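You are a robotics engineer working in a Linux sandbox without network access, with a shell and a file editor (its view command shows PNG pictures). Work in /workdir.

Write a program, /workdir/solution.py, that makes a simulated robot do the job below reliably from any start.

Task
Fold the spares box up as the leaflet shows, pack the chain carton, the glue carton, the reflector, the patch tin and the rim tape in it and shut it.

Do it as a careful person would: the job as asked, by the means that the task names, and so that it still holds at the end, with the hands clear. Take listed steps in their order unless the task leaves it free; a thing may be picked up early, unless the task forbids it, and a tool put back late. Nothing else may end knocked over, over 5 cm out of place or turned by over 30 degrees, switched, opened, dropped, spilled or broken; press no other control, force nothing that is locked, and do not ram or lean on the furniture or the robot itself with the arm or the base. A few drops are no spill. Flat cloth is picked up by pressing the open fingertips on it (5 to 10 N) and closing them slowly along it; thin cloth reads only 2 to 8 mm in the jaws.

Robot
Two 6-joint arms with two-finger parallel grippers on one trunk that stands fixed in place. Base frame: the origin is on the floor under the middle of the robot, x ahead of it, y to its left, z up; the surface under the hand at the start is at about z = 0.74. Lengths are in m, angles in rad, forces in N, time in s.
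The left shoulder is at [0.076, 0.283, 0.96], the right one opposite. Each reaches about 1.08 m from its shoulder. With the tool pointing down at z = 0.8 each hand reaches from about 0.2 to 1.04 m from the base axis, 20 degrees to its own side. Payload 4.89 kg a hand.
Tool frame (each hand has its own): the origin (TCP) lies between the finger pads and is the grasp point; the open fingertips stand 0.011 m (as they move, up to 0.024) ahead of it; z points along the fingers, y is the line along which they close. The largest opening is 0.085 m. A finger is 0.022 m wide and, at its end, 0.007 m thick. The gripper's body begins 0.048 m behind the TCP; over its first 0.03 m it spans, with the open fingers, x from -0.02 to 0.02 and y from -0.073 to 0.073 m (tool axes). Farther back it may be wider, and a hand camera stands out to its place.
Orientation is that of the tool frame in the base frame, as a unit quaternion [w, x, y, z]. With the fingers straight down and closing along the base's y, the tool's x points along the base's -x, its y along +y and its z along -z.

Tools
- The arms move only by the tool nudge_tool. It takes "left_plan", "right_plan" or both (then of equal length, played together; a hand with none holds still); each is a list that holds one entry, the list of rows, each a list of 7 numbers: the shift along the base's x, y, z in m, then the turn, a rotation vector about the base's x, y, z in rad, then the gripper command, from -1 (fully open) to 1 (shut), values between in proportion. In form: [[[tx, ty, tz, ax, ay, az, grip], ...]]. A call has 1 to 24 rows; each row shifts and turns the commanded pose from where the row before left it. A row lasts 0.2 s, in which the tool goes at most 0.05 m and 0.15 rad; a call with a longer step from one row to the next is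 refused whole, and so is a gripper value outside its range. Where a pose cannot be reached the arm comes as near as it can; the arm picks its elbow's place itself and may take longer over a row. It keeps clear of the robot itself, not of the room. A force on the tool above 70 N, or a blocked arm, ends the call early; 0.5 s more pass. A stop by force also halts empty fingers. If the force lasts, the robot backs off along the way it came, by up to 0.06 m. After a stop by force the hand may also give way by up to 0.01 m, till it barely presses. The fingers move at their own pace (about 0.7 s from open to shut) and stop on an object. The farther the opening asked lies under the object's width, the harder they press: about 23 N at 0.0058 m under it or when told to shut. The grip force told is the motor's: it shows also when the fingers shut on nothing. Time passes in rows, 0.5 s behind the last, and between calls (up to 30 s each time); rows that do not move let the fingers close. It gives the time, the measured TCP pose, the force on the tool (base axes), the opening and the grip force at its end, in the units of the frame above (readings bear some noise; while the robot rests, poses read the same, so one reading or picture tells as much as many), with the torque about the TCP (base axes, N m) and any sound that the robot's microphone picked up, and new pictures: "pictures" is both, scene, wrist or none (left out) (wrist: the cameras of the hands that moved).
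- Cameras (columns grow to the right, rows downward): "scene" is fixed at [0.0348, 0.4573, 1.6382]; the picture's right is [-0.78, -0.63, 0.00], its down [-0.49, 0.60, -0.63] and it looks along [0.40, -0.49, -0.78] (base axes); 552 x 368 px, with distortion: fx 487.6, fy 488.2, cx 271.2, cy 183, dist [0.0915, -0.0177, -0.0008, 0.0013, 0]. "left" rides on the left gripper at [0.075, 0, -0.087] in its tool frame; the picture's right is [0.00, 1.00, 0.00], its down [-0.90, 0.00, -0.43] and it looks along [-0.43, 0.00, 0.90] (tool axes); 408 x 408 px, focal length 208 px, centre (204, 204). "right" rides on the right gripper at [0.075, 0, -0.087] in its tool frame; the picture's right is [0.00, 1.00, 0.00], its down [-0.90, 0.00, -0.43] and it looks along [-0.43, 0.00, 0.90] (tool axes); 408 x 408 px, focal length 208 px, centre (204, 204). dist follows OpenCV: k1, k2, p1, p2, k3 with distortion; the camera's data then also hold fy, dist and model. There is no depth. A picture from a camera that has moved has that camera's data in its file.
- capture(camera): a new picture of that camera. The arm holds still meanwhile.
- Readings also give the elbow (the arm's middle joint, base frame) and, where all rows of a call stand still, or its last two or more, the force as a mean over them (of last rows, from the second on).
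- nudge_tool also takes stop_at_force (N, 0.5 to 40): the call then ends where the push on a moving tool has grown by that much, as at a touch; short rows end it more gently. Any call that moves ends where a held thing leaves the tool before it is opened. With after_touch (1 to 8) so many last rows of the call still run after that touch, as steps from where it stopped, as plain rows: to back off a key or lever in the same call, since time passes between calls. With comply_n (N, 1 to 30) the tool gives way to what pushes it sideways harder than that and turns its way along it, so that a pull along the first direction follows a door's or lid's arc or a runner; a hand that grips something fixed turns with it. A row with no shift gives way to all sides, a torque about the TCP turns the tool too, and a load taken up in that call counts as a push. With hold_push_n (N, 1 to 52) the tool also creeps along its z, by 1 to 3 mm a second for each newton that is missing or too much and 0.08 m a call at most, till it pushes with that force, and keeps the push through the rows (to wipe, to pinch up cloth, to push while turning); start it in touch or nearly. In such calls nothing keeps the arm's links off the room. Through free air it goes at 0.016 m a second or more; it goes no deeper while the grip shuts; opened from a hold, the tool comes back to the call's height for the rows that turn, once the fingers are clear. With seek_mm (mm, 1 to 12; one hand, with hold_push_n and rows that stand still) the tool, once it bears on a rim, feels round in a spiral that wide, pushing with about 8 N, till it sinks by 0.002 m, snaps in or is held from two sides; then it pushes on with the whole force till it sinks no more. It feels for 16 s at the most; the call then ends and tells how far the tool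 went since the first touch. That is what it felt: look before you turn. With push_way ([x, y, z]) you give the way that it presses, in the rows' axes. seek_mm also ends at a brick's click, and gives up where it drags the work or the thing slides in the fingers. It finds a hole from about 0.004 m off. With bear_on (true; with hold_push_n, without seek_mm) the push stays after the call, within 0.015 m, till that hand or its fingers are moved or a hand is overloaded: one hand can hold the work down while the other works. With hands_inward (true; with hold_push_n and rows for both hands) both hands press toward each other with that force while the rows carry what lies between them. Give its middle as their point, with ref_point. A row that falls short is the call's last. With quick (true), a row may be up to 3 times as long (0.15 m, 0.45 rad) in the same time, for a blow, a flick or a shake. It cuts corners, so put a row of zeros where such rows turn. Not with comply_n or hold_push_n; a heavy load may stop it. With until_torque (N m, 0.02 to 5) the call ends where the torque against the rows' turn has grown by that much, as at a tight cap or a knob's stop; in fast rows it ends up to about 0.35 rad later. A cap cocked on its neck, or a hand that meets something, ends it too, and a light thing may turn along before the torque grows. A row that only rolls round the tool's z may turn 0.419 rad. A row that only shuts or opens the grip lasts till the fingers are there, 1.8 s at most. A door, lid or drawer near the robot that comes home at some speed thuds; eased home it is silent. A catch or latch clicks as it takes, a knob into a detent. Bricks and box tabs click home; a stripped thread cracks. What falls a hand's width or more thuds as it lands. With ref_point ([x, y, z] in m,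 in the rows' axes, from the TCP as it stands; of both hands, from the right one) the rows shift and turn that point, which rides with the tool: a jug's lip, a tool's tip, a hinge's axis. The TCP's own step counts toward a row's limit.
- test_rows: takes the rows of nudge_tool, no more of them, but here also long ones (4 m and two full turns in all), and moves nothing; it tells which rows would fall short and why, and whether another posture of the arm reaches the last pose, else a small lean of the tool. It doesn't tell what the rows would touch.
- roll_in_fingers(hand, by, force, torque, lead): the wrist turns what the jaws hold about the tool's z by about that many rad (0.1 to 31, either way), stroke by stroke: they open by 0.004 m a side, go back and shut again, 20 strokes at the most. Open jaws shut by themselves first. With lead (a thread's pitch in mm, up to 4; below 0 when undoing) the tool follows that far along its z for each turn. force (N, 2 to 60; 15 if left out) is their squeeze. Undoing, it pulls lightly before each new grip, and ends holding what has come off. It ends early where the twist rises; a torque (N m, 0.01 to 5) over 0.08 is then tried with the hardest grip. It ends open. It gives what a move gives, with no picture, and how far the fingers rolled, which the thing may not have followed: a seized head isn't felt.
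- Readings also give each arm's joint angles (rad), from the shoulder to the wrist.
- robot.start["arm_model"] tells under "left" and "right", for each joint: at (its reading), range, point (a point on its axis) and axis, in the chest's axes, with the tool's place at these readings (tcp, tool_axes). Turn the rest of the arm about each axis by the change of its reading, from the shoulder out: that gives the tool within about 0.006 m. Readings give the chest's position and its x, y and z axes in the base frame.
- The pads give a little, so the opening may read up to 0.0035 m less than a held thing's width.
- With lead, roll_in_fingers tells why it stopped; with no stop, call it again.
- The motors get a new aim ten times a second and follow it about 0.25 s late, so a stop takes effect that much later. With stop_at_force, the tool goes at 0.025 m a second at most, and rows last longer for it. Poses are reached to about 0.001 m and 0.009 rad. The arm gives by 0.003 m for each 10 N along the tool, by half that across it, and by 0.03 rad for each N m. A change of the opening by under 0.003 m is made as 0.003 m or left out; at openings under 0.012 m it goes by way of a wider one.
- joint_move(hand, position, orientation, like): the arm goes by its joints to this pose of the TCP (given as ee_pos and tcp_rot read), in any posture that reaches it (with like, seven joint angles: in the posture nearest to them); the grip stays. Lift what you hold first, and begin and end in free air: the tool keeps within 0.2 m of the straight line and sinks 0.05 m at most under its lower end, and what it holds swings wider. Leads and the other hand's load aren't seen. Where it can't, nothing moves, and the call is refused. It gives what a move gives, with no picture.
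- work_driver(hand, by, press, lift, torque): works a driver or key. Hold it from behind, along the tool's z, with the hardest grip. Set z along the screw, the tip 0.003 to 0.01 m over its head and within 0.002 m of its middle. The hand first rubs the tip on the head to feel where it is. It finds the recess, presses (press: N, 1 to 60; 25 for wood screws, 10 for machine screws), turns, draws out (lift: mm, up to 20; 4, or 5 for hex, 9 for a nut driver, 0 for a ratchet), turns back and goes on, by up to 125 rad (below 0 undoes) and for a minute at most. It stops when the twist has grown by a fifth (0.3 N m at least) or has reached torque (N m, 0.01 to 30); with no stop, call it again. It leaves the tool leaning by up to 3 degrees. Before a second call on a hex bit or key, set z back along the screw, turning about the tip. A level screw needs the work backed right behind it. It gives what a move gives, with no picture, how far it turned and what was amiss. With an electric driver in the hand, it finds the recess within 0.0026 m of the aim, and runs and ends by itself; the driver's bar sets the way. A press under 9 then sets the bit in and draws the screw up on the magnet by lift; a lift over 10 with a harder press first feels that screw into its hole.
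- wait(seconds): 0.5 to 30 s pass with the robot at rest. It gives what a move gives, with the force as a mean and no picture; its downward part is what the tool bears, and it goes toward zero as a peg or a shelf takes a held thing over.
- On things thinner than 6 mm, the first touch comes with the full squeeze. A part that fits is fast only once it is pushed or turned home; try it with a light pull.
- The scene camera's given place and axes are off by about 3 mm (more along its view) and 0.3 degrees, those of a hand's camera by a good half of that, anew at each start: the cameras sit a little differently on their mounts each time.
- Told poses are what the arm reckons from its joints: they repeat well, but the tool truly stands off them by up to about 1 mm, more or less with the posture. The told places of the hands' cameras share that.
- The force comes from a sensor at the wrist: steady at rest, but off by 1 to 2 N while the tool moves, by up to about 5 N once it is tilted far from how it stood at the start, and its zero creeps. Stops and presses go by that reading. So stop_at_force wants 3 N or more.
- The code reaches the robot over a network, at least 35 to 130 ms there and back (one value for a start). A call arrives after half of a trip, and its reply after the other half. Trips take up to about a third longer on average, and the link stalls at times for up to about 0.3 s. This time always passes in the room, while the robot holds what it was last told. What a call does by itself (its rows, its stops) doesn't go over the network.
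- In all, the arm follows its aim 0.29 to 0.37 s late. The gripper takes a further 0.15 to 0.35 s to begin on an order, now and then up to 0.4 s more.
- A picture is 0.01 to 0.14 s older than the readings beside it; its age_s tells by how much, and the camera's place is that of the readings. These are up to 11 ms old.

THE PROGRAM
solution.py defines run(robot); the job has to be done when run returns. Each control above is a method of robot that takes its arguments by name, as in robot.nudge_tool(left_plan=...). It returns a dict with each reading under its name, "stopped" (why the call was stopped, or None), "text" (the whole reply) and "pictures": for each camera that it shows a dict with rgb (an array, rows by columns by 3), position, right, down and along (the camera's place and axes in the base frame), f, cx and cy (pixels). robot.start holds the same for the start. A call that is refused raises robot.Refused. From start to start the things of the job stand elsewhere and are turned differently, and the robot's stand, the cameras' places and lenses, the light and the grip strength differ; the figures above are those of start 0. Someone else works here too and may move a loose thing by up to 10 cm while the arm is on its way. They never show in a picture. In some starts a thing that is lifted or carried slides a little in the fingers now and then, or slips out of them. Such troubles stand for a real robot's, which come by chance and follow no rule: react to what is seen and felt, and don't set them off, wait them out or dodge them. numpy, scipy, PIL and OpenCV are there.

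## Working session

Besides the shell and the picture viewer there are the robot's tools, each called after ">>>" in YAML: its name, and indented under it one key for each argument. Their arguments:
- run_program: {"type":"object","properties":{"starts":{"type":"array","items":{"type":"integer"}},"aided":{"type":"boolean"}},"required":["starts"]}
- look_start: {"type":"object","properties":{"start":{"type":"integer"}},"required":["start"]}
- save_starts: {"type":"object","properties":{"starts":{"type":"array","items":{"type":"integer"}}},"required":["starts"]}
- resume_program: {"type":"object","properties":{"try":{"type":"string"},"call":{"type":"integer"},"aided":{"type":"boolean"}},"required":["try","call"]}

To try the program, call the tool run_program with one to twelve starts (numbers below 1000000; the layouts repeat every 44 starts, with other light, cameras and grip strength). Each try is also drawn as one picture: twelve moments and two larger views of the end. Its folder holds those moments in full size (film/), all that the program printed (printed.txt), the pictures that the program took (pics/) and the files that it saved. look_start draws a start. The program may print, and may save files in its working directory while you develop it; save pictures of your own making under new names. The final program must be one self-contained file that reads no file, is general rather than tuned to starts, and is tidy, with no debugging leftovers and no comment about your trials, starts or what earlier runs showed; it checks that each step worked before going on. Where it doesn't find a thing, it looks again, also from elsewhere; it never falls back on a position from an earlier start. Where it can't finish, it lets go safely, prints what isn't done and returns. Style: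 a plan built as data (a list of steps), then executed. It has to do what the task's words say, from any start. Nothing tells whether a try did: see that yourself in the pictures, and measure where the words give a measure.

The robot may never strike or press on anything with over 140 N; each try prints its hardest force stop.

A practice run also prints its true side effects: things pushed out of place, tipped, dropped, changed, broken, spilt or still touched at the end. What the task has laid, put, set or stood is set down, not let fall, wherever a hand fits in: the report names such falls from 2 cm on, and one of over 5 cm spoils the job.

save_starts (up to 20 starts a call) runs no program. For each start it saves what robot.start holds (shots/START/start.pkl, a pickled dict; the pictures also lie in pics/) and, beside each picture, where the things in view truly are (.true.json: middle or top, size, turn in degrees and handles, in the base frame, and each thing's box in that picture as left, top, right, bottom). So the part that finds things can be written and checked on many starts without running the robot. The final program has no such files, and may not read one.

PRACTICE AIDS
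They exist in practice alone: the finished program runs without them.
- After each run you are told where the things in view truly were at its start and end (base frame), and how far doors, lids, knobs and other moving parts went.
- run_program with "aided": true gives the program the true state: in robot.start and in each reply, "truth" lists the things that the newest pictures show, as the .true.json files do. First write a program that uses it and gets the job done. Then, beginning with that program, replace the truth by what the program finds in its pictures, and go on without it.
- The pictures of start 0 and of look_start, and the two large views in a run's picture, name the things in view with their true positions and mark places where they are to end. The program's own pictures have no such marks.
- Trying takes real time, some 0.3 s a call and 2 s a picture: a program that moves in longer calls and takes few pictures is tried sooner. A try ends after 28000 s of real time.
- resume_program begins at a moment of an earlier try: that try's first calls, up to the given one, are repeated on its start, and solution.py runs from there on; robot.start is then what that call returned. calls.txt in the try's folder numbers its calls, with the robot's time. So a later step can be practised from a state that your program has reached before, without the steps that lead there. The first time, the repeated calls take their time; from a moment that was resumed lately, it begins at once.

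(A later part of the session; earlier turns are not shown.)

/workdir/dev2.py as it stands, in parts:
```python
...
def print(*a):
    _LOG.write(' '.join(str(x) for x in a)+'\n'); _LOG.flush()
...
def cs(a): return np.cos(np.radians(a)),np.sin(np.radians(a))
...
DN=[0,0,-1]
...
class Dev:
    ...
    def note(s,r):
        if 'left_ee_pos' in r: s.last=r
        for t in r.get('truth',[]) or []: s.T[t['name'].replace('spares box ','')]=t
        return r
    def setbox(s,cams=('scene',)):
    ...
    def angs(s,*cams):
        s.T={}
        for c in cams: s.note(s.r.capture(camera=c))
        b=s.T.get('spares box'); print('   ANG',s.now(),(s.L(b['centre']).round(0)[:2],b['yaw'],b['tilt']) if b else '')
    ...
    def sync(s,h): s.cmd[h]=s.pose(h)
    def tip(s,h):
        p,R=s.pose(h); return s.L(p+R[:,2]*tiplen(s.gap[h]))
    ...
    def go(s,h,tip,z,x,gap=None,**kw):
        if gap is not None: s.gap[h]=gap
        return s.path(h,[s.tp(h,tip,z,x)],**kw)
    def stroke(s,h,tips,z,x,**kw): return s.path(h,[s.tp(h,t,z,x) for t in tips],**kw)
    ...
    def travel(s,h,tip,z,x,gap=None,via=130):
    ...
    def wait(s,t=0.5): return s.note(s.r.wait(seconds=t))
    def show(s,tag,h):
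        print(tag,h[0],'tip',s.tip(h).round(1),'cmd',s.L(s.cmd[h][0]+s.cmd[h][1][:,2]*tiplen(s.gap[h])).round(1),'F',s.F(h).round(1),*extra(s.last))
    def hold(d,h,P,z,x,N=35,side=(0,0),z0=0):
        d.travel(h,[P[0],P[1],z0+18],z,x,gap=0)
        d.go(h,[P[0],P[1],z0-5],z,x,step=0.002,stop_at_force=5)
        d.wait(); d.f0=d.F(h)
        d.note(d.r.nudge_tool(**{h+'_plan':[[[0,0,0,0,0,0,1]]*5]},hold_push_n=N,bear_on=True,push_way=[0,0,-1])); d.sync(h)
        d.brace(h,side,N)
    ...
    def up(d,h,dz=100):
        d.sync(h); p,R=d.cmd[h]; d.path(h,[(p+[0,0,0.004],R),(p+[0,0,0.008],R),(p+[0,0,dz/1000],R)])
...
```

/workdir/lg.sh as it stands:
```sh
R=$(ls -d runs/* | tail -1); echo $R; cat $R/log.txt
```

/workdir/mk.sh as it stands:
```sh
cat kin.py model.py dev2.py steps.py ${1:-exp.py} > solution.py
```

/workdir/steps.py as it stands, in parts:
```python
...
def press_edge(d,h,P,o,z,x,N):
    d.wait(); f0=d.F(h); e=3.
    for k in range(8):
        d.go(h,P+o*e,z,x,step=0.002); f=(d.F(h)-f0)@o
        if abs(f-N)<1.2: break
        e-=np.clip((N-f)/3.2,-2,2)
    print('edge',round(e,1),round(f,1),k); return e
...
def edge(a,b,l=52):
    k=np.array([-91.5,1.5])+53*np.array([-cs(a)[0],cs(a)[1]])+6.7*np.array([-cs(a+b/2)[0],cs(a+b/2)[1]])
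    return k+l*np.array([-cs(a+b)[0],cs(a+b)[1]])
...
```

>>> resume_program:
  try: "runs/019_start31"
  call: 136
  aided: true

```text
start 31: the program ran to its end; ended at 310 s after 48 calls; force stops 0; side effects: spares box is still touched; picture: runs/020_start31/film.png
truly, at the start (base frame, m): spares box middle [0.499, -0.082, 0.741], turned -175.0 degrees; chain carton middle [0.712, 0.32, 0.76], turned -58.0 degrees; spares box inside top [0.499, -0.084, 0.743], turned -175.0 degrees; glue carton middle [0.652, 0.283, 0.759], turned -65.0 degrees; reflector middle [0.574, 0.293, 0.758], turned -56.0 degrees; patch tin middle [0.6, 0.208, 0.758], turned -51.0 degrees; rim tape middle [0.511, 0.245, 0.757], turned -61.0 degrees; spares box left side middle [0.627, -0.072, 0.741], turned to 0.0 degrees (shut 90.0, open 0.0); spares board middle [0.613, 0.266, 0.744], turned -61.0 degrees; spares box back wall middle [0.509, -0.2, 0.741], turned to -0.0 degrees (shut 90.0, open 0.0); spares box left back ear middle [0.636, -0.189, 0.741], turned to 0.0 degrees (shut 90.0, open 0.0); spares box front wall middle [0.49, 0.036, 0.741], turned to -0.0 degrees (shut 90.0, open 0.0); spares box left front ear middle [0.618, 0.045, 0.741], turned to -0.0 degrees (shut 90.0, open 0.0); box leaflet middle [0.825, -0.149, 0.873], turned -84.0 degrees; spares box wall top middle [0.487, 0.066, 0.741], turned to -0.0 degrees (shut 90.0, open 0.0); spares box right side middle [0.372, -0.092, 0.741], turned to 0.0 degrees (shut 90.0, open 0.0)
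truly, at the end (base frame, m): spares box middle [0.5, -0.082, 0.741], turned -175.0 degrees; spares box inside top [0.5, -0.083, 0.743], turned -175.0 degrees; spares box back wall middle [0.51, -0.199, 0.742], turned to 0.3 degrees (shut 90.0, open 0.0); spares box left back ear middle [0.591, -0.157, 0.776], turned to 100.6 degrees (shut 90.0, open 0.0); spares box right back ear middle [0.423, -0.173, 0.777], turned to 96.7 degrees (shut 90.0, open 0.0); spares box wall top middle [0.487, 0.066, 0.742], turned to -0.4 degrees (shut 90.0, open 0.0); spares box front wall middle [0.49, 0.036, 0.742], turned to 0.9 degrees (shut 90.0, open 0.0); spares box inner wall middle [0.484, 0.095, 0.742], turned to -0.6 degrees (shut 90.0, open 0.0); spares box left front ear middle [0.576, 0.011, 0.777], turned to 94.0 degrees (shut 90.0, open 0.0); spares box left side middle [0.611, -0.072, 0.766], turned to 68.9 degrees (shut 90.0, open 0.0); spares box right front ear middle [0.408, -0.004, 0.777], turned to 95.8 degrees (shut 90.0, open 0.0); spares box right side middle [0.389, -0.091, 0.766], turned to 67.3 degrees (shut 90.0, open 0.0); spares box lid middle [0.52, -0.312, 0.742], turned to -0.3 degrees (shut 90.0, open 0.0); spares box left lid wing middle [0.638, -0.305, 0.742], turned to 0.0 degrees (shut 90.0, open 0.0); spares box right lid wing middle [0.403, -0.326, 0.742], turned to -0.0 degrees (shut 90.0, open 0.0); spares box lid flap middle [0.529, -0.42, 0.742], turned to 0.0 degrees (shut 90.0, open 0.0)
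truly, parts that move: spares box left side turns from 90 (shut) to 0 (open) degrees: 0 at the start, 0 to 126.2 on the way, 68.9 at the end; spares box back wall turns from 90 (shut) to 0 (open) degrees: -0 at the start, -0 to 0.3 on the way, 0.3 at the end; spares box left back ear turns from 90 (shut) to 0 (open) degrees: 0 at the start, 0 to 172 on the way, 100.6 at the end; spares box front wall turns from 90 (shut) to 0 (open) degrees: -0 at the start, -0 to 0.9 on the way, 0.9 at the end; spares box left front ear turns from 90 (shut) to 0 (open) degrees: -0 at the start, -0 to 168.8 on the way, 94 at the end; spares box wall top turns from 90 (shut) to 0 (open) degrees: -0 at the start, -0.5 to -0 on the way, -0.4 at the end; spares box right side turns from 90 (shut) to 0 (open) degrees: 0 at the start, 0 to 123.8 on the way, 67.3 at the end; spares box lid flap turns from 90 (shut) to 0 (open) degrees: 0 at the start, 0 to 0 on the way, 0 at the end
```

```bash
cd /workdir; sh lg.sh
```

```text
runs/020_start31
BOX [ 0.5   -0.081] -174.9 tilt 0 {'lbe': 100.7, 'rbe': 96.8, 'ls': 69.0, 'rs': 67.3, 'rfe': 95.9, 'lfe': 94.1}
bear r tip [ 0.1 59.7  9.2] cmd [ 0.1 59.7  9.2] F [ 0.8  0.2 34.5]
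edge -3.5 8.1 4
arc30 l tip [  -0.9 -195.2   56.2] cmd [   0.  -195.5   56.2] F [0.  0.1 0. ]
   ANG {'lbe': 100.6, 'rbe': 96.7, 'ls': 69.0, 'rs': 67.3, 'lfe': 94.1, 'rfe': 95.8} (array([0., 1.]), -175.0, 0)
arc90 l tip [ -0.8 -96.8 105.6] cmd [  0.  -97.1 105.8] F [-0.2  0.1  0.2]
   ANG {'lbe': 100.6, 'rbe': 96.7, 'lfe': 94.1, 'rfe': 95.8, 'ls': 69.0, 'rs': 67.3} (array([0., 1.]), -175.0, 0)
   ANG {'lbe': 100.6, 'rbe': 96.7, 'ls': 69.0, 'rs': 67.3, 'lfe': 94.1, 'rfe': 95.8} (array([0., 1.]), -175.0, 0)
on l tip [  -0.7 -206.2    6.8] cmd [   0.  -201.9    1.7] F [  3.1 -12.9  26.2]
   ANG {'lbe': 100.6, 'rbe': 96.7, 'ls': 69.0, 'rs': 67.3, 'lfe': 94.0, 'rfe': 95.8} (array([0., 1.]), -175.0, 0)
(20.9, 0, 30, 2.5) l tip [   0.4 -195.    36.5] cmd [   0.  -194.6   39.2] F [ 0.9 -1.1  1. ]
   ANG {'lbe': 100.6, 'rbe': 96.7, 'ls': 69.0, 'rs': 67.3, 'lfe': 94.0, 'rfe': 95.8} (array([0., 1.]), -175.0, 0)
(62, 30, 25, 3) l tip [  -1.  -113.8  101.2] cmd [   0.  -114.8  104.1] F [ 1.1 -1.2  1.8]
   ANG {'lbe': 100.6, 'rbe': 96.7, 'lfe': 94.0, 'rfe': 95.8, 'ls': 69.0, 'rs': 67.3} (array([0., 1.]), -175.0, 0)
(60, 60, 22, 2) l tip [ -0.9 -90.1  93.7] cmd [ -0.  -91.3  97.3] F [ 0.2 -1.   1.6]
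   ANG {'lbe': 100.6, 'rbe': 96.7, 'lfe': 94.0, 'rfe': 95.8, 'ls': 69.0, 'rs': 67.3} (array([0., 1.]), -175.0, 0)
(62, 90, 20, 1) l tip [ -1.2 -67.   75.4] cmd [ -0.  -68.2  78.2] F [0.4 0.1 1.5]
   ANG {'lbe': 100.6, 'rbe': 96.7, 'lfe': 94.0, 'rfe': 95.8, 'ls': 69.0, 'rs': 67.3} (array([0., 1.]), -175.0, 0)
(75, 100, 10, 1) l tip [ -0.7 -47.6  58.9] cmd [  0.  -49.4  61.7] F [-0.2  0.3  1.1]
   ANG {'lbe': 100.6, 'rbe': 96.7, 'lfe': 94.0, 'rfe': 95.8, 'ls': 69.0, 'rs': 67.3} (array([0., 1.]), -175.0, 0)
(83, 115, 10, 1) l tip [ -1.4 -41.7  38.2] cmd [ -0.  -43.2  41.3] F [-0.  -0.5  0.5]
   ANG {'lbe': 100.6, 'rbe': 96.7, 'lfe': 94.0, 'rfe': 95.8, 'ls': 68.9, 'rs': 67.3} (array([0., 1.]), -175.0, 0)
   ANG {'lbe': 100.6, 'rbe': 96.7, 'lfe': 94.0, 'ls': 68.9, 'rfe': 95.8, 'rs': 67.3} (array([0., 1.]), -175.0, 0)
```

```bash
cd /workdir; sed -n 135,156p runs/020_start31/calls.txt | tr '\n' ';'; cat > exp.py <<'E'
def main(robot,d):
    d.setbox(('scene','left','right'))
    d.up('right',30)
    d.hold('right',[0,60],[0,-0.8,-1],[0,-1,0])
    h='left'; X=0
    xt=[0,-1,0]; L=111.5; o=np.array([0,-1.,0])
    P=lambda r,z:np.array([X,-91.5-r-11,z])
    for N in(8,14):
        d.travel(h,P(L+7,5),DN,xt,gap=0,via=20)
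        r=d.go(h,P(L+7,-2.5),DN,xt,step=0.001,stop_at_force=4); d.wait(); d.show('table',h); z=d.tip(h)[2]+0.2; d.sync(h)
        d.go(h,P(L+7,z),DN,xt)
        e=press_edge(d,h,P(L,z),o,DN,xt,N); d.show('edge',h); d.angs(h)
        for dz in(0.5,1,2,3,5,8,12,18,25):
            d.go(h,P(e+np.sqrt(L*L-dz*dz),z+dz),DN,xt,step=0.001); d.show(dz,h); robot.capture(camera=h); d.T={}; d.note(robot.capture(camera=h)); print([d.T[n]['now'] for n in('front wall','wall top','inner wall') if n in d.T])
E
sh mk.sh
```

```text
135 242.6 s capture;136 242.8 s capture;137 242.9 s capture;138 243.1 s capture;139 243.2 s capture;140 244.6 s nudge_tool;141 246.0 s nudge_tool;142 247.1 s nudge_tool;143 248.5 s nudge_tool;144 250.6 s nudge_tool;145 251.7 s wait;146 253.4 s nudge_tool;147 255.0 s nudge_tool;148 257.0 s nudge_tool;149 258.6 s nudge_tool;150 260.8 s nudge_tool;151 261.8 s nudge_tool;152 262.9 s wait;153 264.1 s nudge_tool;154 265.0 s nudge_tool;155 266.0 s nudge_tool;156 266.9 s nudge_tool;
```

>>> resume_program:
  try: "runs/019_start31"
  call: 136
  aided: true

```text
start 31: the program ran to its end; ended at 315 s after 90 calls; force stops 0; side effects: spares box is still touched; spares box inner is still touched; picture: runs/021_start31/film.png
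truly, at the start (base frame, m): spares box middle [0.499, -0.082, 0.741], turned -175.0 degrees; chain carton middle [0.712, 0.32, 0.76], turned -58.0 degrees; spares box inside top [0.499, -0.084, 0.743], turned -175.0 degrees; glue carton middle [0.652, 0.283, 0.759], turned -65.0 degrees; reflector middle [0.574, 0.293, 0.758], turned -56.0 degrees; patch tin middle [0.6, 0.208, 0.758], turned -51.0 degrees; rim tape middle [0.511, 0.245, 0.757], turned -61.0 degrees; spares box left side middle [0.627, -0.072, 0.741], turned to 0.0 degrees (shut 90.0, open 0.0); spares board middle [0.613, 0.266, 0.744], turned -61.0 degrees; spares box back wall middle [0.509, -0.2, 0.741], turned to -0.0 degrees (shut 90.0, open 0.0); spares box left back ear middle [0.636, -0.189, 0.741], turned to 0.0 degrees (shut 90.0, open 0.0); spares box front wall middle [0.49, 0.036, 0.741], turned to -0.0 degrees (shut 90.0, open 0.0); spares box left front ear middle [0.618, 0.045, 0.741], turned to -0.0 degrees (shut 90.0, open 0.0); box leaflet middle [0.825, -0.149, 0.873], turned -84.0 degrees; spares box wall top middle [0.487, 0.066, 0.741], turned to -0.0 degrees (shut 90.0, open 0.0); spares box right side middle [0.372, -0.092, 0.741], turned to 0.0 degrees (shut 90.0, open 0.0)
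truly, at the end (base frame, m): spares box middle [0.5, -0.083, 0.741], turned -175.0 degrees; spares box inside top [0.5, -0.085, 0.743], turned -175.0 degrees; patch tin middle [0.6, 0.208, 0.758], turned -51.0 degrees; rim tape middle [0.511, 0.245, 0.757], turned -61.0 degrees; spares box inner wall middle [0.485, 0.091, 0.759], turned to 6.4 degrees (shut 90.0, open 0.0); spares box back wall middle [0.51, -0.201, 0.741], turned to 0.2 degrees (shut 90.0, open 0.0); spares box wall top middle [0.487, 0.064, 0.749], turned to 7.0 degrees (shut 90.0, open 0.0); spares box left back ear middle [0.591, -0.158, 0.776], turned to 100.6 degrees (shut 90.0, open 0.0); spares box right back ear middle [0.423, -0.175, 0.777], turned to 96.7 degrees (shut 90.0, open 0.0); spares box front wall middle [0.49, 0.035, 0.745], turned to 7.4 degrees (shut 90.0, open 0.0); spares box left side middle [0.611, -0.073, 0.766], turned to 68.9 degrees (shut 90.0, open 0.0); spares box right side middle [0.389, -0.093, 0.766], turned to 67.3 degrees (shut 90.0, open 0.0); spares box left front ear middle [0.576, 0.01, 0.777], turned to 94.0 degrees (shut 90.0, open 0.0); spares box right front ear middle [0.408, -0.006, 0.777], turned to 95.8 degrees (shut 90.0, open 0.0); spares box lid middle [0.52, -0.313, 0.742], turned to -0.2 degrees (shut 90.0, open 0.0); spares board middle [0.613, 0.267, 0.744], turned -61.0 degrees
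truly, parts that move: spares box left side turns from 90 (shut) to 0 (open) degrees: 0 at the start, 0 to 69 on the way, 68.9 at the end; spares box back wall turns from 90 (shut) to 0 (open) degrees: -0 at the start, -0 to 0.2 on the way, 0.2 at the end; spares box left back ear turns from 90 (shut) to 0 (open) degrees: 0 at the start, 0 to 100.7 on the way, 100.6 at the end; spares box front wall turns from 90 (shut) to 0 (open) degrees: -0 at the start, -0 to 8.1 on the way, 7.4 at the end; spares box left front ear turns from 90 (shut) to 0 (open) degrees: -0 at the start, -0 to 94.1 on the way, 94 at the end; spares box wall top turns from 90 (shut) to 0 (open) degrees: -0 at the start, -0 to 7 on the way, 7 at the end; spares box right side turns from 90 (shut) to 0 (open) degrees: 0 at the start, 0 to 67.3 on the way, 67.3 at the end; spares box right back ear turns from 90 (shut) to 0 (open) degrees: 96.8 at the start, 96.7 to 96.8 on the way, 96.7 at the end
```

```bash
cd /workdir; sh lg.sh
```

```text
runs/021_start31
BOX [ 0.5   -0.081] -174.9 tilt 0 {'lbe': 100.7, 'rbe': 96.8, 'ls': 69.0, 'rs': 67.3, 'rfe': 95.9, 'lfe': 94.1}
bear r tip [-0.2 60.6  9.2] cmd [-0.2 60.6  9.2] F [ 1.3  0.1 34.6]
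table l tip [  -0.5 -221.6   -0.2] cmd [  -0.1 -220.8   -0.2] F [0.4 1.1 2.2]
edge -3.1 8.9 4
edge l tip [   0.2 -213.1    0.1] cmd [   0.  -210.9    0. ] F [-1.3 -8.8  0.2]
   ANG {'lbe': 100.6, 'rbe': 96.7, 'ls': 69.0, 'rs': 67.3, 'lfe': 94.1, 'rfe': 95.8} (array([0., 1.]), -175.0, 0)
0.5 l tip [   0.3 -213.     0.1] cmd [   0.  -210.9    0.5] F [-1.5 -8.5  0.3]
[-0.0, -0.0, -0.0]
1 l tip [   0.3 -213.     0.1] cmd [  -0.  -210.9    1. ] F [-1.  -8.3  0.4]
[0.2, -0.0, -0.0]
2 l tip [   0.2 -212.9    1.9] cmd [  -0.  -210.8    2. ] F [ 0.5 -6.7 -0.3]
[0.9, -0.0, -0.0]
3 l tip [   0.  -212.9    2.4] cmd [  -0.  -210.8    3. ] F [ 0.5 -6.9  0.1]
[1.3, 0.1, -0.0]
5 l tip [  -0.2 -212.6    4.7] cmd [   0.  -210.7    5. ] F [ 0.6 -7.3 -0.2]
[2.0, 0.5, 0.2]
8 l tip [  -0.  -212.5    7.4] cmd [   0.  -210.6    8. ] F [ 1.1 -6.7  0.4]
[2.7, 1.3, 1.0]
12 l tip [  -0.2 -212.1   11.6] cmd [  -0.  -210.2   12. ] F [ 0.9 -6.7 -0.1]
[4.0, 2.2, 1.8]
18 l tip [  -0.4 -211.1   18. ] cmd [   0.  -209.4   18. ] F [-0.1 -4.5 -0.4]
[6.0, 3.6, 3.1]
25 l tip [  -0.1 -209.4   25.9] cmd [   0. -208.   25.] F [ 0.  -5.1  0.2]
[8.1, 5.7, 5.0]
table l tip [   0.5 -221.4    0.1] cmd [   0.1 -221.    -0.1] F [ 0.2 -0.3  0.2]
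edge -6.2 14.2 5
edge l tip [  -0.5 -212.4   -0.1] cmd [  -0.  -207.8    0.3] F [ -0.  -13.8   2. ]
   ANG {'lbe': 100.6, 'rbe': 96.7, 'ls': 69.0, 'rs': 67.3, 'lfe': 94.0, 'rfe': 95.8} (array([0., 1.]), -175.0, 0)
0.5 l tip [  -0.7 -212.3    0. ] cmd [  -0.  -207.8    0.8] F [ -0.2 -13.1   1.5]
[0.1, 0.3, 0.4]
1 l tip [  -0.6 -212.1    0.6] cmd [   0.  -207.8    1.3] F [ -1.7 -12.1   0.2]
[0.5, 0.3, 0.4]
2 l tip [  -0.5 -212.     1.5] cmd [   0.  -207.8    2.3] F [ -2.  -11.8  -0.2]
[0.8, 0.3, 0.4]
3 l tip [  -0.5 -211.8    2.3] cmd [   0.  -207.8    3.3] F [ -1.3 -12.4   0.1]
[1.2, 0.3, 0.4]
5 l tip [  -0.3 -211.3    4.6] cmd [  -0.  -207.7    5.3] F [  0.6 -10.   -0.3]
[2.3, 0.8, 0.5]
8 l tip [  -0.4 -211.2    8. ] cmd [  -0.  -207.5    8.3] F [ 0.6 -9.8  0.2]
[2.9, 1.8, 1.5]
12 l tip [  -0.4 -210.9   11.6] cmd [   0.  -207.1   12.3] F [ 0.5 -9.8  0. ]
[3.6, 3.1, 2.7]
18 l tip [  -0.6 -209.4   18.6] cmd [  -0.  -206.3   18.3] F [  1.2 -10.2   1.1]
[4.9, 5.7, 5.2]
25 l tip [  -0.3 -207.8   25.9] cmd [  -0.  -205.    25.3] F [-1.8 -7.7  1.1]
[7.4, 7.0, 6.4]
```

```bash
cd /workdir
cat >> steps.py <<'E'
def catch(d,h,H,out,L,xt,N=13):
    o=np.r_[out,0.]
    P=lambda r,z:np.r_[H,0]+o*(r+11)+[0,0,z]
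    d.travel(h,P(L+7,5),DN,xt,gap=0)
    r=d.go(h,P(L+7,-2),DN,xt,step=0.001,stop_at_force=4); z=d.tip(h)[2]+0.1; d.sync(h)
    d.go(h,P(L+7,z),DN,xt)
    e=press_edge(d,h,P(L,z),o,DN,xt,N)
    return e,z
def face(a,b,r):
    c,s=cs(a+b); return edge(a,b,r)+1.5*np.array([-s,-c])
def curl(d,h,X=0):
    xt=[0,-1,0]
    e,z=catch(d,h,[X,-91.5],[0,-1],111.5,xt)
    T=lambda y,zz:[X,y-11,zz]
    def E(a,b,pre): 
        y,zz=edge(a,b); return T(y+pre,zz-1.5+z)
    d.stroke(h,[E(0.3*t,0.4*t,-e) for t in range(1,10)],DN,xt); d.show('8mm',h); d.angs(h)
    d.stroke(h,[E(np.interp(b,[4,15,55],[3,6,6]),b,np.interp(b,[4,30],[-e,2])) for b in np.linspace(6,50,16)],DN,xt); d.show('b50',h); d.angs(h)
    d.stroke(h,[T(*face(3,90,36))],DN,xt,step=0.003); d.show('b90',h); d.angs(h)
    for seq in [[(a,92) for a in range(6,31,3)],[(a,92) for a in range(35,61,5)],[(65,93),(70,94),(75,95)],[(80,96),(84,98),(87,100)],[(87,110),(87,120),(87,130)]]:
        d.stroke(h,[T(*face(a,b,36)) for a,b in seq],DN,xt,step=0.004); d.show(str(seq[-1]),h); d.angs(h)
    d.stroke(h,[T(*face(a,b,36)) for a,b in [(85,110),(75,95),(60,80),(45,60),(35,50)]],DN,xt,step=0.008); d.angs(h)
E
cat > exp.py <<'E'
def main(robot,d):
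    d.setbox(('scene','left','right'))
    curl(d,'left')
E
sh mk.sh
```

```text
(no output)
```

>>> resume_program:
  try: "runs/021_start31"
  call: 147
  aided: true

```text
start 31: the program ran to its end; ended at 296 s after 32 calls; force stops 0; side effects: spares box is still touched; picture: runs/022_start31/film.png
truly, at the start (base frame, m): spares box middle [0.499, -0.082, 0.741], turned -175.0 degrees; chain carton middle [0.712, 0.32, 0.76], turned -58.0 degrees; spares box inside top [0.499, -0.084, 0.743], turned -175.0 degrees; glue carton middle [0.652, 0.283, 0.759], turned -65.0 degrees; reflector middle [0.574, 0.293, 0.758], turned -56.0 degrees; patch tin middle [0.6, 0.208, 0.758], turned -51.0 degrees; rim tape middle [0.511, 0.245, 0.757], turned -61.0 degrees; spares box left side middle [0.627, -0.072, 0.741], turned to 0.0 degrees (shut 90.0, open 0.0); spares board middle [0.613, 0.266, 0.744], turned -61.0 degrees; spares box back wall middle [0.509, -0.2, 0.741], turned to -0.0 degrees (shut 90.0, open 0.0); spares box left back ear middle [0.636, -0.189, 0.741], turned to 0.0 degrees (shut 90.0, open 0.0); spares box front wall middle [0.49, 0.036, 0.741], turned to -0.0 degrees (shut 90.0, open 0.0); spares box left front ear middle [0.618, 0.045, 0.741], turned to -0.0 degrees (shut 90.0, open 0.0); box leaflet middle [0.825, -0.149, 0.873], turned -84.0 degrees; spares box wall top middle [0.487, 0.066, 0.741], turned to -0.0 degrees (shut 90.0, open 0.0); spares box right side middle [0.372, -0.092, 0.741], turned to 0.0 degrees (shut 90.0, open 0.0)
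truly, at the end (base frame, m): spares box middle [0.5, -0.082, 0.741], turned -175.0 degrees; spares box inside top [0.5, -0.084, 0.743], turned -175.0 degrees; patch tin middle [0.6, 0.208, 0.758], turned -51.0 degrees; spares box back wall middle [0.51, -0.2, 0.741], turned to 0.3 degrees (shut 90.0, open 0.0); spares box left back ear middle [0.591, -0.157, 0.776], turned to 100.6 degrees (shut 90.0, open 0.0); spares box right back ear middle [0.423, -0.174, 0.777], turned to 96.7 degrees (shut 90.0, open 0.0); spares box inner wall middle [0.485, 0.095, 0.745], turned to -1.6 degrees (shut 90.0, open 0.0); spares box wall top middle [0.487, 0.065, 0.742], turned to 7.1 degrees (shut 90.0, open 0.0); spares box front wall middle [0.49, 0.036, 0.742], turned to -0.0 degrees (shut 90.0, open 0.0); spares box left front ear middle [0.576, 0.011, 0.777], turned to 94.0 degrees (shut 90.0, open 0.0); spares box right front ear middle [0.408, -0.005, 0.777], turned to 95.8 degrees (shut 90.0, open 0.0); spares box left side middle [0.611, -0.072, 0.766], turned to 69.0 degrees (shut 90.0, open 0.0); spares box right side middle [0.389, -0.092, 0.766], turned to 67.3 degrees (shut 90.0, open 0.0); spares box lid middle [0.52, -0.313, 0.742], turned to -0.3 degrees (shut 90.0, open 0.0); spares box left lid wing middle [0.638, -0.306, 0.742], turned to 0.0 degrees (shut 90.0, open 0.0); spares box right lid wing middle [0.403, -0.326, 0.742], turned to -0.0 degrees (shut 90.0, open 0.0)
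truly, parts that move: spares box left side turns from 90 (shut) to 0 (open) degrees: 0 at the start, 0 to 69 on the way, 69 at the end; spares box back wall turns from 90 (shut) to 0 (open) degrees: -0 at the start, -0 to 0.3 on the way, 0.3 at the end; spares box left back ear turns from 90 (shut) to 0 (open) degrees: 0 at the start, 0 to 100.7 on the way, 100.6 at the end; spares box front wall turns from 90 (shut) to 0 (open) degrees: -0 at the start, -0 to 2.6 on the way, -0 at the end; spares box left front ear turns from 90 (shut) to 0 (open) degrees: -0 at the start, -0 to 94.1 on the way, 94 at the end; spares box wall top turns from 90 (shut) to 0 (open) degrees: -0 at the start, -0 to 7.1 on the way, 7.1 at the end; spares box right side turns from 90 (shut) to 0 (open) degrees: 0 at the start, 0 to 67.3 on the way, 67.3 at the end; spares box right back ear turns from 90 (shut) to 0 (open) degrees: 96.8 at the start, 96.7 to 96.8 on the way, 96.7 at the end
```

```bash
cd /workdir; sh lg.sh
```

```text
runs/022_start31
BOX [ 0.4999 -0.0812] -175.1 tilt 0 {'lbe': 100.6, 'rbe': 96.8, 'ls': 69.0, 'rs': 67.3, 'lfe': 94.1, 'rfe': 95.9}
edge -4.9 12.2 5
8mm l tip [  -0.6 -212.4    8.6] cmd [   0.  -208.9    8.9] F [  0.7 -10.2   0.5]
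   ANG {'iw': 1.6, 'wt': 1.9, 'lbe': 100.6, 'rbe': 96.7, 'fw': 2.6, 'ls': 69.0, 'rs': 67.3, 'lfe': 94.1, 'rfe': 95.8} (array([-0.,  1.]), -175.0, 0)
b50 l tip [  -0.3 -187.5   51.8] cmd [   0.  -188.    52.3] F [0.  0.4 0.4]
   ANG {'iw': -1.6, 'wt': 7.0, 'lbe': 100.6, 'rbe': 96.7, 'ls': 69.0, 'rs': 67.3, 'lfe': 94.1, 'rfe': 95.8} (array([-0.,  1.]), -175.0, 0)
b90 l tip [   0.  -159.8   45.4] cmd [   0.  -159.5   45.3] F [ 0.1 -0.3 -0.2]
   ANG {'iw': -1.6, 'wt': 7.0, 'lbe': 100.6, 'rbe': 96.7, 'lfe': 94.1, 'rfe': 95.8, 'ls': 69.0, 'rs': 67.3} (array([-0.,  1.]), -175.0, 0)
(30, 92) l tip [  -0.  -132.8   65.3] cmd [   0.  -132.2   65.8] F [-0.7  0.2 -0.1]
   ANG {'lbe': 100.6, 'rbe': 96.7, 'wt': 7.0, 'iw': -1.6, 'lfe': 94.0, 'rfe': 95.8, 'ls': 69.0, 'rs': 67.3} (array([-0.,  1.]), -175.0, 0)
(60, 92) l tip [ -0.6 -96.6  71.6] cmd [  0.  -96.1  72.1] F [-0.2  0.3  0.4]
   ANG {'lbe': 100.6, 'rbe': 96.7, 'lfe': 94.0, 'rfe': 95.8, 'wt': 7.0, 'iw': -1.6, 'ls': 69.0, 'rs': 67.3} (array([-0.,  1.]), -175.0, 0)
(75, 95) l tip [ -0.4 -77.8  66.1] cmd [ -0.  -77.4  66.1] F [-0.8 -0.1  0.6]
   ANG {'lbe': 100.6, 'rbe': 96.7, 'lfe': 94.0, 'rfe': 95.8, 'wt': 7.0, 'iw': -1.6, 'ls': 69.0, 'rs': 67.3} (array([-0.,  1.]), -175.0, 0)
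(87, 100) l tip [ -0.9 -64.8  56.3] cmd [ -0.  -64.5  56.1] F [0.  0.1 0.1]
   ANG {'lbe': 100.6, 'rbe': 96.7, 'lfe': 94.0, 'rfe': 95.8, 'wt': 7.1, 'ls': 69.0, 'iw': -1.6, 'rs': 67.3} (array([-0.,  1.]), -175.0, 0)
(87, 130) l tip [ -0.9 -70.1  37.3] cmd [  0.  -69.7  37.1] F [-0.4  0.4  0.2]
   ANG {'lbe': 100.6, 'rbe': 96.7, 'lfe': 94.0, 'rfe': 95.8, 'wt': 7.1, 'iw': -1.6, 'ls': 69.0, 'rs': 67.3} (array([-0.,  1.]), -175.0, 0)
   ANG {'lbe': 100.6, 'rbe': 96.7, 'iw': -1.6, 'wt': 7.1, 'lfe': 94.0, 'rfe': 95.8, 'ls': 69.0, 'rs': 67.3} (array([-0.,  1.]), -175.0, 0)
```

```bash
cd /workdir; cat >> steps.py <<'E'
def curl(d,h,X=0):
    xt=[0,-1,0]; L=111.5
    e,z=catch(d,h,[X,-91.5],[0,-1],L,xt)
    T=lambda y,zz:[X,y-11,zz]
    A=lambda a,r:T(-91.5-r*cs(a)[0],z+r*cs(a)[1])
    d.stroke(h,[A(a,L+e*np.interp(a,[4,20],[1,0.7])) for a in list(np.linspace(0.5,4,8))+list(np.linspace(5.5,28,16))],DN,xt); d.show('lift',h); d.angs(h)
    d.stroke(h,[A(a,L+e*0.5) for a in (24,20,16)]+[A(15,L+8),T(-211,2)],DN,xt,step=0.01); d.angs(h)
    for seq in [[(-203,2),(-200,5),(-197,12),(-191,21)],[(-180,31),(-165,41)],[(-146,48)]]:
        d.stroke(h,[T(*p) for p in seq],DN,xt,step=0.003); d.show(str(seq[-1]),h); d.angs(h)
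    r=33
    for seq in [[(12,90)]+[(a,92) for a in range(15,31,3)],[(a,92) for a in range(35,61,5)],[(65,93),(70,94),(75,95)],[(80,96),(84,100)],[(84,110),(84,120),(84,130)]]:
        d.stroke(h,[T(*face(a,b,r)) for a,b in seq],DN,xt,step=0.004); d.show(str(seq[-1]),h); d.angs(h)
    d.stroke(h,[T(*face(a,b,r)) for a,b in [(82,110),(75,95),(60,80),(45,60),(35,50)]],DN,xt,step=0.008); d.angs(h)
E
sh mk.sh
```

```text
(no output)
```

>>> resume_program:
  try: "runs/021_start31"
  call: 147
  aided: true

```text
start 31: the program ran to its end; ended at 302 s after 35 calls; force stops 0; side effects: spares box is still touched; picture: runs/023_start31/film.png
truly, at the start (base frame, m): spares box middle [0.499, -0.082, 0.741], turned -175.0 degrees; chain carton middle [0.712, 0.32, 0.76], turned -58.0 degrees; spares box inside top [0.499, -0.084, 0.743], turned -175.0 degrees; glue carton middle [0.652, 0.283, 0.759], turned -65.0 degrees; reflector middle [0.574, 0.293, 0.758], turned -56.0 degrees; patch tin middle [0.6, 0.208, 0.758], turned -51.0 degrees; rim tape middle [0.511, 0.245, 0.757], turned -61.0 degrees; spares box left side middle [0.627, -0.072, 0.741], turned to 0.0 degrees (shut 90.0, open 0.0); spares board middle [0.613, 0.266, 0.744], turned -61.0 degrees; spares box back wall middle [0.509, -0.2, 0.741], turned to -0.0 degrees (shut 90.0, open 0.0); spares box left back ear middle [0.636, -0.189, 0.741], turned to 0.0 degrees (shut 90.0, open 0.0); spares box front wall middle [0.49, 0.036, 0.741], turned to -0.0 degrees (shut 90.0, open 0.0); spares box left front ear middle [0.618, 0.045, 0.741], turned to -0.0 degrees (shut 90.0, open 0.0); box leaflet middle [0.825, -0.149, 0.873], turned -84.0 degrees; spares box wall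 top middle [0.487, 0.066, 0.741], turned to -0.0 degrees (shut 90.0, open 0.0); spares box right side middle [0.372, -0.092, 0.741], turned to 0.0 degrees (shut 90.0, open 0.0)
truly, at the end (base frame, m): spares box middle [0.5, -0.084, 0.741], turned -175.0 degrees; spares box inside top [0.5, -0.085, 0.743], turned -175.0 degrees; patch tin middle [0.6, 0.208, 0.758], turned -51.0 degrees; spares box back wall middle [0.51, -0.201, 0.741], turned to 0.3 degrees (shut 90.0, open 0.0); spares box inner wall middle [0.486, 0.085, 0.76], turned to 45.6 degrees (shut 90.0, open 0.0); spares box left back ear middle [0.591, -0.159, 0.776], turned to 100.6 degrees (shut 90.0, open 0.0); spares box right back ear middle [0.423, -0.175, 0.777], turned to 96.7 degrees (shut 90.0, open 0.0); spares box wall top middle [0.488, 0.064, 0.742], turned to 0.3 degrees (shut 90.0, open 0.0); spares box front wall middle [0.49, 0.034, 0.741], turned to -0.0 degrees (shut 90.0, open 0.0); spares box left front ear middle [0.576, 0.009, 0.777], turned to 94.0 degrees (shut 90.0, open 0.0); spares box right front ear middle [0.409, -0.006, 0.777], turned to 95.8 degrees (shut 90.0, open 0.0); spares box left side middle [0.611, -0.074, 0.766], turned to 69.0 degrees (shut 90.0, open 0.0); spares box right side middle [0.389, -0.093, 0.766], turned to 67.3 degrees (shut 90.0, open 0.0); spares box lid middle [0.52, -0.314, 0.742], turned to -0.3 degrees (shut 90.0, open 0.0); spares box left lid wing middle [0.638, -0.307, 0.742], turned to 0.0 degrees (shut 90.0, open 0.0); spares box right lid wing middle [0.403, -0.328, 0.742], turned to -0.0 degrees (shut 90.0, open 0.0)
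truly, parts that move: spares box left side turns from 90 (shut) to 0 (open) degrees: 0 at the start, 0 to 69 on the way, 69 at the end; spares box back wall turns from 90 (shut) to 0 (open) degrees: -0 at the start, -0 to 0.3 on the way, 0.3 at the end; spares box left back ear turns from 90 (shut) to 0 (open) degrees: 0 at the start, 0 to 100.6 on the way, 100.6 at the end; spares box front wall turns from 90 (shut) to 0 (open) degrees: -0 at the start, -0.2 to 0.9 on the way, -0 at the end; spares box left front ear turns from 90 (shut) to 0 (open) degrees: -0 at the start, -0 to 94.1 on the way, 94 at the end; spares box wall top turns from 90 (shut) to 0 (open) degrees: -0 at the start, -0.4 to 10.2 on the way, 0.3 at the end; spares box right side turns from 90 (shut) to 0 (open) degrees: 0 at the start, 0 to 67.3 on the way, 67.3 at the end; spares box right back ear turns from 90 (shut) to 0 (open) degrees: 96.8 at the start, 96.7 to 96.8 on the way, 96.7 at the end
```

```bash
cd /workdir; sh lg.sh | sed "s/'[lr]be': [0-9.]*,\? \?//g; s/(array.*//; s/'//g"
```

```text
runs/023_start31
BOX [ 0.4999 -0.0812] -175.1 tilt 0 {ls: 69.0, rs: 67.3, lfe: 94.1, rfe: 95.9}
edge -5.0 12.0 4
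lift l tip [  -0.4 -198.4   50.7] cmd [  -0.  -197.9   50.9] F [-0.3  1.  -0.1]
   ANG {ls: 69.0, rs: 67.3, lfe: 94.1, rfe: 95.8} 
   ANG {ls: 69.0, rs: 67.3, lfe: 94.1, rfe: 95.8} 
(-191, 21) l tip [  -0.5 -208.3   20.7] cmd [   0. -202.   21.] F [  0.7 -18.7   4.6]
   ANG {iw: 10.7, wt: 10.2, ls: 69.0, rs: 67.3, lfe: 94.0, rfe: 95.8} 
(-165, 41) l tip [  -0.7 -178.7   48.1] cmd [   0. -176.   41.] F [  3.9 -12.1  21.7]
   ANG {iw: 64.0, wt: 3.7, lfe: 94.0, rfe: 95.8, ls: 69.0, rs: 67.3} 
(-146, 48) l tip [  -0.9 -156.8   52.2] cmd [   0. -157.   48.] F [ 1.5 -2.3 15.4]
   ANG {iw: 89.5, wt: 3.4, lfe: 94.0, rfe: 95.8, ls: 69.0, rs: 67.3} 
(30, 92) l tip [  -0.4 -134.4   62.3] cmd [  -0.  -133.8   63.3] F [ 0.1 -0.5  0.3]
   ANG {iw: 45.6, lfe: 94.0, rfe: 95.8, ls: 69.0, rs: 67.3} 
(60, 92) l tip [ -0.4 -98.5  69.6] cmd [  0.  -98.7  70.7] F [-0.2 -0.2  0.3]
   ANG {iw: 45.6, lfe: 94.0, rfe: 95.8, ls: 69.0, rs: 67.3} 
(75, 95) l tip [ -0.6 -80.8  64.6] cmd [ -0.  -80.4  65.6] F [-0.3  0.1  0.6]
   ANG {lfe: 94.0, rfe: 95.8, iw: 45.6, ls: 69.0, rs: 67.3} 
(84, 100) l tip [ -0.2 -70.7  56.8] cmd [ -0.  -70.4  58.2] F [-1.1 -0.   0.2]
   ANG {rfe: 95.8, lfe: 94.0, iw: 45.6, ls: 69.0, rs: 67.3} 
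(84, 130) l tip [ -0.6 -73.9  39. ] cmd [ -0.  -74.1  40.5] F [-0.5  0.4  0.7]
   ANG {lfe: 94.0, rfe: 95.8, iw: 45.6, ls: 69.0, rs: 67.3} 
   ANG {iw: 45.6, lfe: 94.0, rfe: 95.8, ls: 69.0, rs: 67.3} 
```

```bash
cd /workdir
cat > lg.sh <<'E'
R=$(ls -d runs/* | tail -1); echo $R; cat $R/log.txt | sed "s/(array.*//; s/'//g; s/  */ /g; s/\[ /[/g" | sed "$1"
E
cat >> steps.py <<'E'
def crease(d,h,H,out,L,xt,N=17,upto=36,L0=None):
    o=np.r_[out,0.]
    e,z=catch(d,h,H,out,L,xt,N)
    A=lambda a,r:np.r_[H,0]+o*(11+e+r*cs(a)[0])+[0,0,z+r*cs(a)[1]]
    d.stroke(h,[A(a,L) for a in np.linspace(1,upto*2/3,24)],DN,xt); d.show('lift',h); d.angs(h)
    d.stroke(h,[A(a,L) for a in np.linspace(upto*2/3+1.5,upto,8)],DN,xt); d.show('lift',h); d.angs(h)
    d.stroke(h,[A(upto,L+6),A(upto-15,L+12),A(2,L+13)],DN,xt,step=0.01); d.angs(h)
def curl(d,h,X=0):
    xt=[0,-1,0]
    T=lambda y,zz:[X,y-11,zz]
    crease(d,h,[X,-148],[0,-1],55,xt)
    for seq in [[(-203,2),(-201,6),(-197,14),(-191,22)],[(-182,30),(-170,36)],[(-160,39),(-150,41)]]:
        d.stroke(h,[T(*p) for p in seq],DN,xt,step=0.003); d.show(str(seq[-1]),h); d.angs(h)
    r=33
    for seq in [[(a,88+a/4) for a in range(6,31,3)],[(a,88+a/4) for a in range(35,61,5)],[(a,88+a/4) for a in range(65,76,5)]]:
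        d.stroke(h,[T(*face(a,b,r)) for a,b in seq],DN,xt,step=0.004); d.show(str(seq[-1]),h); d.angs(h)
    d.stroke(h,[T(*face(a,b,r)) for a,b in [(60,85),(45,65),(30,50),(22,40)]],DN,xt,step=0.008); d.angs(h)
E
sh mk.sh
```

```text
(no output)
```

>>> resume_program:
  try: "runs/021_start31"
  call: 147
  aided: true

```text
start 31: the program ran to its end; ended at 301 s after 34 calls; force stops 0; side effects: spares box is still touched; picture: runs/024_start31/film.png
truly, at the start (base frame, m): spares box middle [0.499, -0.082, 0.741], turned -175.0 degrees; chain carton middle [0.712, 0.32, 0.76], turned -58.0 degrees; spares box inside top [0.499, -0.084, 0.743], turned -175.0 degrees; glue carton middle [0.652, 0.283, 0.759], turned -65.0 degrees; reflector middle [0.574, 0.293, 0.758], turned -56.0 degrees; patch tin middle [0.6, 0.208, 0.758], turned -51.0 degrees; rim tape middle [0.511, 0.245, 0.757], turned -61.0 degrees; spares box left side middle [0.627, -0.072, 0.741], turned to 0.0 degrees (shut 90.0, open 0.0); spares board middle [0.613, 0.266, 0.744], turned -61.0 degrees; spares box back wall middle [0.509, -0.2, 0.741], turned to -0.0 degrees (shut 90.0, open 0.0); spares box left back ear middle [0.636, -0.189, 0.741], turned to 0.0 degrees (shut 90.0, open 0.0); spares box front wall middle [0.49, 0.036, 0.741], turned to -0.0 degrees (shut 90.0, open 0.0); spares box left front ear middle [0.618, 0.045, 0.741], turned to -0.0 degrees (shut 90.0, open 0.0); box leaflet middle [0.825, -0.149, 0.873], turned -84.0 degrees; spares box wall top middle [0.487, 0.066, 0.741], turned to -0.0 degrees (shut 90.0, open 0.0); spares box right side middle [0.372, -0.092, 0.741], turned to 0.0 degrees (shut 90.0, open 0.0)
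truly, at the end (base frame, m): spares box middle [0.5, -0.083, 0.741], turned -175.0 degrees; spares box inside top [0.5, -0.085, 0.743], turned -175.0 degrees; patch tin middle [0.6, 0.208, 0.758], turned -51.0 degrees; spares box inner wall middle [0.488, 0.053, 0.806], turned to 43.4 degrees (shut 90.0, open 0.0); spares box back wall middle [0.511, -0.201, 0.741], turned to 0.3 degrees (shut 90.0, open 0.0); spares box wall top middle [0.488, 0.051, 0.778], turned to 8.0 degrees (shut 90.0, open 0.0); spares box left back ear middle [0.589, -0.159, 0.775], turned to 100.6 degrees (shut 90.0, open 0.0); spares box right back ear middle [0.426, -0.175, 0.776], turned to 96.7 degrees (shut 90.0, open 0.0); spares box front wall middle [0.49, 0.028, 0.758], turned to 39.1 degrees (shut 90.0, open 0.0); spares box left front ear middle [0.574, 0.009, 0.775], turned to 94.1 degrees (shut 90.0, open 0.0); spares box right front ear middle [0.411, -0.006, 0.776], turned to 95.9 degrees (shut 90.0, open 0.0); spares box left side middle [0.609, -0.074, 0.767], turned to 73.0 degrees (shut 90.0, open 0.0); spares box right side middle [0.391, -0.093, 0.767], turned to 71.5 degrees (shut 90.0, open 0.0); spares box lid middle [0.52, -0.314, 0.742], turned to -0.3 degrees (shut 90.0, open 0.0); spares box left lid wing middle [0.638, -0.307, 0.742], turned to 0.0 degrees (shut 90.0, open 0.0); spares box right lid wing middle [0.403, -0.328, 0.742], turned to -0.0 degrees (shut 90.0, open 0.0)
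truly, parts that move: spares box left side turns from 90 (shut) to 0 (open) degrees: 0 at the start, 0 to 74.1 on the way, 73 at the end; spares box back wall turns from 90 (shut) to 0 (open) degrees: -0 at the start, -0 to 0.3 on the way, 0.3 at the end; spares box left back ear turns from 90 (shut) to 0 (open) degrees: 0 at the start, 0 to 100.6 on the way, 100.6 at the end; spares box front wall turns from 90 (shut) to 0 (open) degrees: -0 at the start, -0.3 to 82.1 on the way, 39.1 at the end; spares box left front ear turns from 90 (shut) to 0 (open) degrees: -0 at the start, -0 to 122.2 on the way, 94.1 at the end; spares box wall top turns from 90 (shut) to 0 (open) degrees: -0 at the start, -0 to 20.6 on the way, 8 at the end; spares box right side turns from 90 (shut) to 0 (open) degrees: 0 at the start, 0 to 73.1 on the way, 71.5 at the end; spares box right back ear turns from 90 (shut) to 0 (open) degrees: 96.8 at the start, 96.7 to 96.8 on the way, 96.7 at the end
```

```bash
cd /workdir; sh lg.sh "s/[lr]be: [0-9.]*,\? \?//g"
```

```text
runs/024_start31
BOX [0.4999 -0.0812] -175.1 tilt 0 {ls: 69.0, rs: 67.3, lfe: 94.1, rfe: 95.9}
edge -6.6 17.0 5
lift l tip [-0.6 -207.7 22.6] cmd [-0. -202.7 22.6] F [-0.7 -15.2 2.5]
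 ANG {iw: 10.2, wt: 10.4, fw: 1.7, ls: 69.0, rs: 67.3, lfe: 94.1, rfe: 95.8} 
lift l tip [-0.5 -201. 33.5] cmd [-0. -196.9 32.5] F [0.8 -13.1 5.1]
 ANG {iw: 16.6, wt: 20.6, ls: 69.0, rs: 67.3, lfe: 94.1, rfe: 95.8} 
 ANG {iw: 2.5, wt: 5.2, ls: 69.0, rs: 67.3, lfe: 94.1, rfe: 95.8} 
(-191, 22) l tip [-0.4 -206.7 22.2] cmd [0. -202. 22.] F [-0.8 -13.7 3.3]
 ANG {iw: 10.8, wt: 14.3, ls: 69.0, rs: 67.3, lfe: 94.1, rfe: 95.8} 
(-170, 36) l tip [-0.7 -184.5 44.4] cmd [-0. -181. 36.] F [4.5 -16.8 24. ]
 ANG {iw: 52.9, wt: 10.2, ls: 69.0, lfe: 94.1, rs: 67.3, rfe: 95.8} 
(-150, 41) l tip [-0.5 -161.1 40.6] cmd [0. -161. 41.] F [-0. -3.6 1.9]
 ANG {iw: 61.7, wt: 18.8, fw: 8.3, lfe: 94.1, rfe: 95.8, ls: 69.0, rs: 67.3} 
(30, 95.5) l tip [-0.5 -133.4 62.5] cmd [-0. -131.9 62.3] F [-1.9 -4.6 2.5]
 ANG {iw: 67.5, wt: 19.5, fw: 35.5, lfe: 94.1, rfe: 95.8, ls: 69.0, rs: 67.3} 
(60, 103.0) l tip [-0.6 -95.3 65.8] cmd [0. -95.4 64.7] F [1.3 -3.1 5.4]
 ANG {iw: 78.5, wt: 19.2, fw: 66.1, lfe: 96.3, rfe: 98.5, ls: 69.0, rs: 67.4} 
(75, 106.75) l tip [-0.7 -77.8 61.9] cmd [-0. -79. 58.4] F [0.1 -0.8 10.7]
 ANG {iw: 78.0, wt: 18.3, fw: 82.1, lfe: 122.2, rfe: 124.8, ls: 74.1, rs: 73.1} 
 ANG {iw: 43.4, wt: 8.0, fw: 39.1, lfe: 94.1, rfe: 95.9, ls: 73.0, rs: 71.5} 
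```

```bash
cd /workdir
tail -22 runs/016_start31/log.txt | cut -c1-170; tail -14 runs/015_start31/log.txt | cut -c1-170
```

```text
BOX [ 0.4992 -0.082 ] -175.4 tilt 0 {}
SHORT ['left hand out of reach, approached as far as the arm can: row 4 (row 4: the arm would meet the other arm; short by 0.018 m and 0.0 rad)']
^^^^^^^^^
  File "solution.py", line 196, in main
    d.travel(h,tip,z,x,via=60); robot.capture(camera=h)
    ~~~~~~~~^^^^^^^^^^^^^^^^^^
  File "solution.py", line 157, in travel
    s.path(h,[(a+(b-a)*t,A.fk(qa+(qb-qa)*t)[1] if t<1 else Re) for t in np.linspace(0,1,n+1)[1:]],gap=gap)
    ~~~~~~^^^^^^^^^^^^^^^^^^^^^^^^^^^^^^^^^^^^^^^^^^^^^^^^^^^^^^^^^^^^^^^^^^^^^^^^^^^^^^^^^^^^^^^^^^^^^^^^
  File "solution.py", line 129, in path
    if 'out of reach' in r['text']: print('SHORT',extra(r)); raise Short()
                                                             ^^^^^^^^^^^^^
<run_path>.Short

SHORT f reach, approached as far as the arm can: row 1 (row 1: joint 6 at its end (1 is at the shoulder); short by 0.011 m and 0.14 rad)
SHORT f reach, approached as far as the arm can: row 1 (row 1: joint 6 at its end (1 is at the shoulder); short by 0.011 m and 0.14 rad)
SHORT f reach, approached as far as the arm can: row 1 (row 1: joint 6 at its end (1 is at the shoulder); short by 0.005 m and 0.07 rad)
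90 left tip [182.8  55.1  59.7] cmd [182.8  55.1  59.7] F [ 0.3 -0.6 -0.8] t 220.1 ['left hand out of reach, approached as far as the arm can: row 1 (row 1: joint 6 at it
[0.2]
SHORT f reach, approached as far as the arm can: row 1 (row 1: joint 6 at its end (1 is at the shoulder); short by 0.008 m and 0.14 rad)
top178 left tip [184.  56.  59.] cmd [184.  56.  59.] F [ 0.5 -0.7 -0.7] t 221.2 ['left hand out of reach, approached as far as the arm can: row 1 (row 1: joint 6 at its 
at [0.2]
SHORT f reach, approached as far as the arm can: row 1 (row 1: joint 6 at its end (1 is at the shoulder); short by 0.007 m and 0.14 rad)
rel [0.2]
SHORT of reach, approached as far as the arm can: row 1 (row 1: joint 6 at its end (1 is at the shoulder); short by 0.01 m and 0.14 rad)
[0.5, -0.083, 0.741] -176.0
SHORT f reach, approached as far as the arm can: row 1 (row 1: joint 6 at its end (1 is at the shoulder); short by 0.04 m and 0.087 rad)
  ANG {'right back ear': -39.1, 'right side': 91.3, 'right front ear': -39.2} [([0.5, -0.083, 0.741], -176.0, 0)]
```

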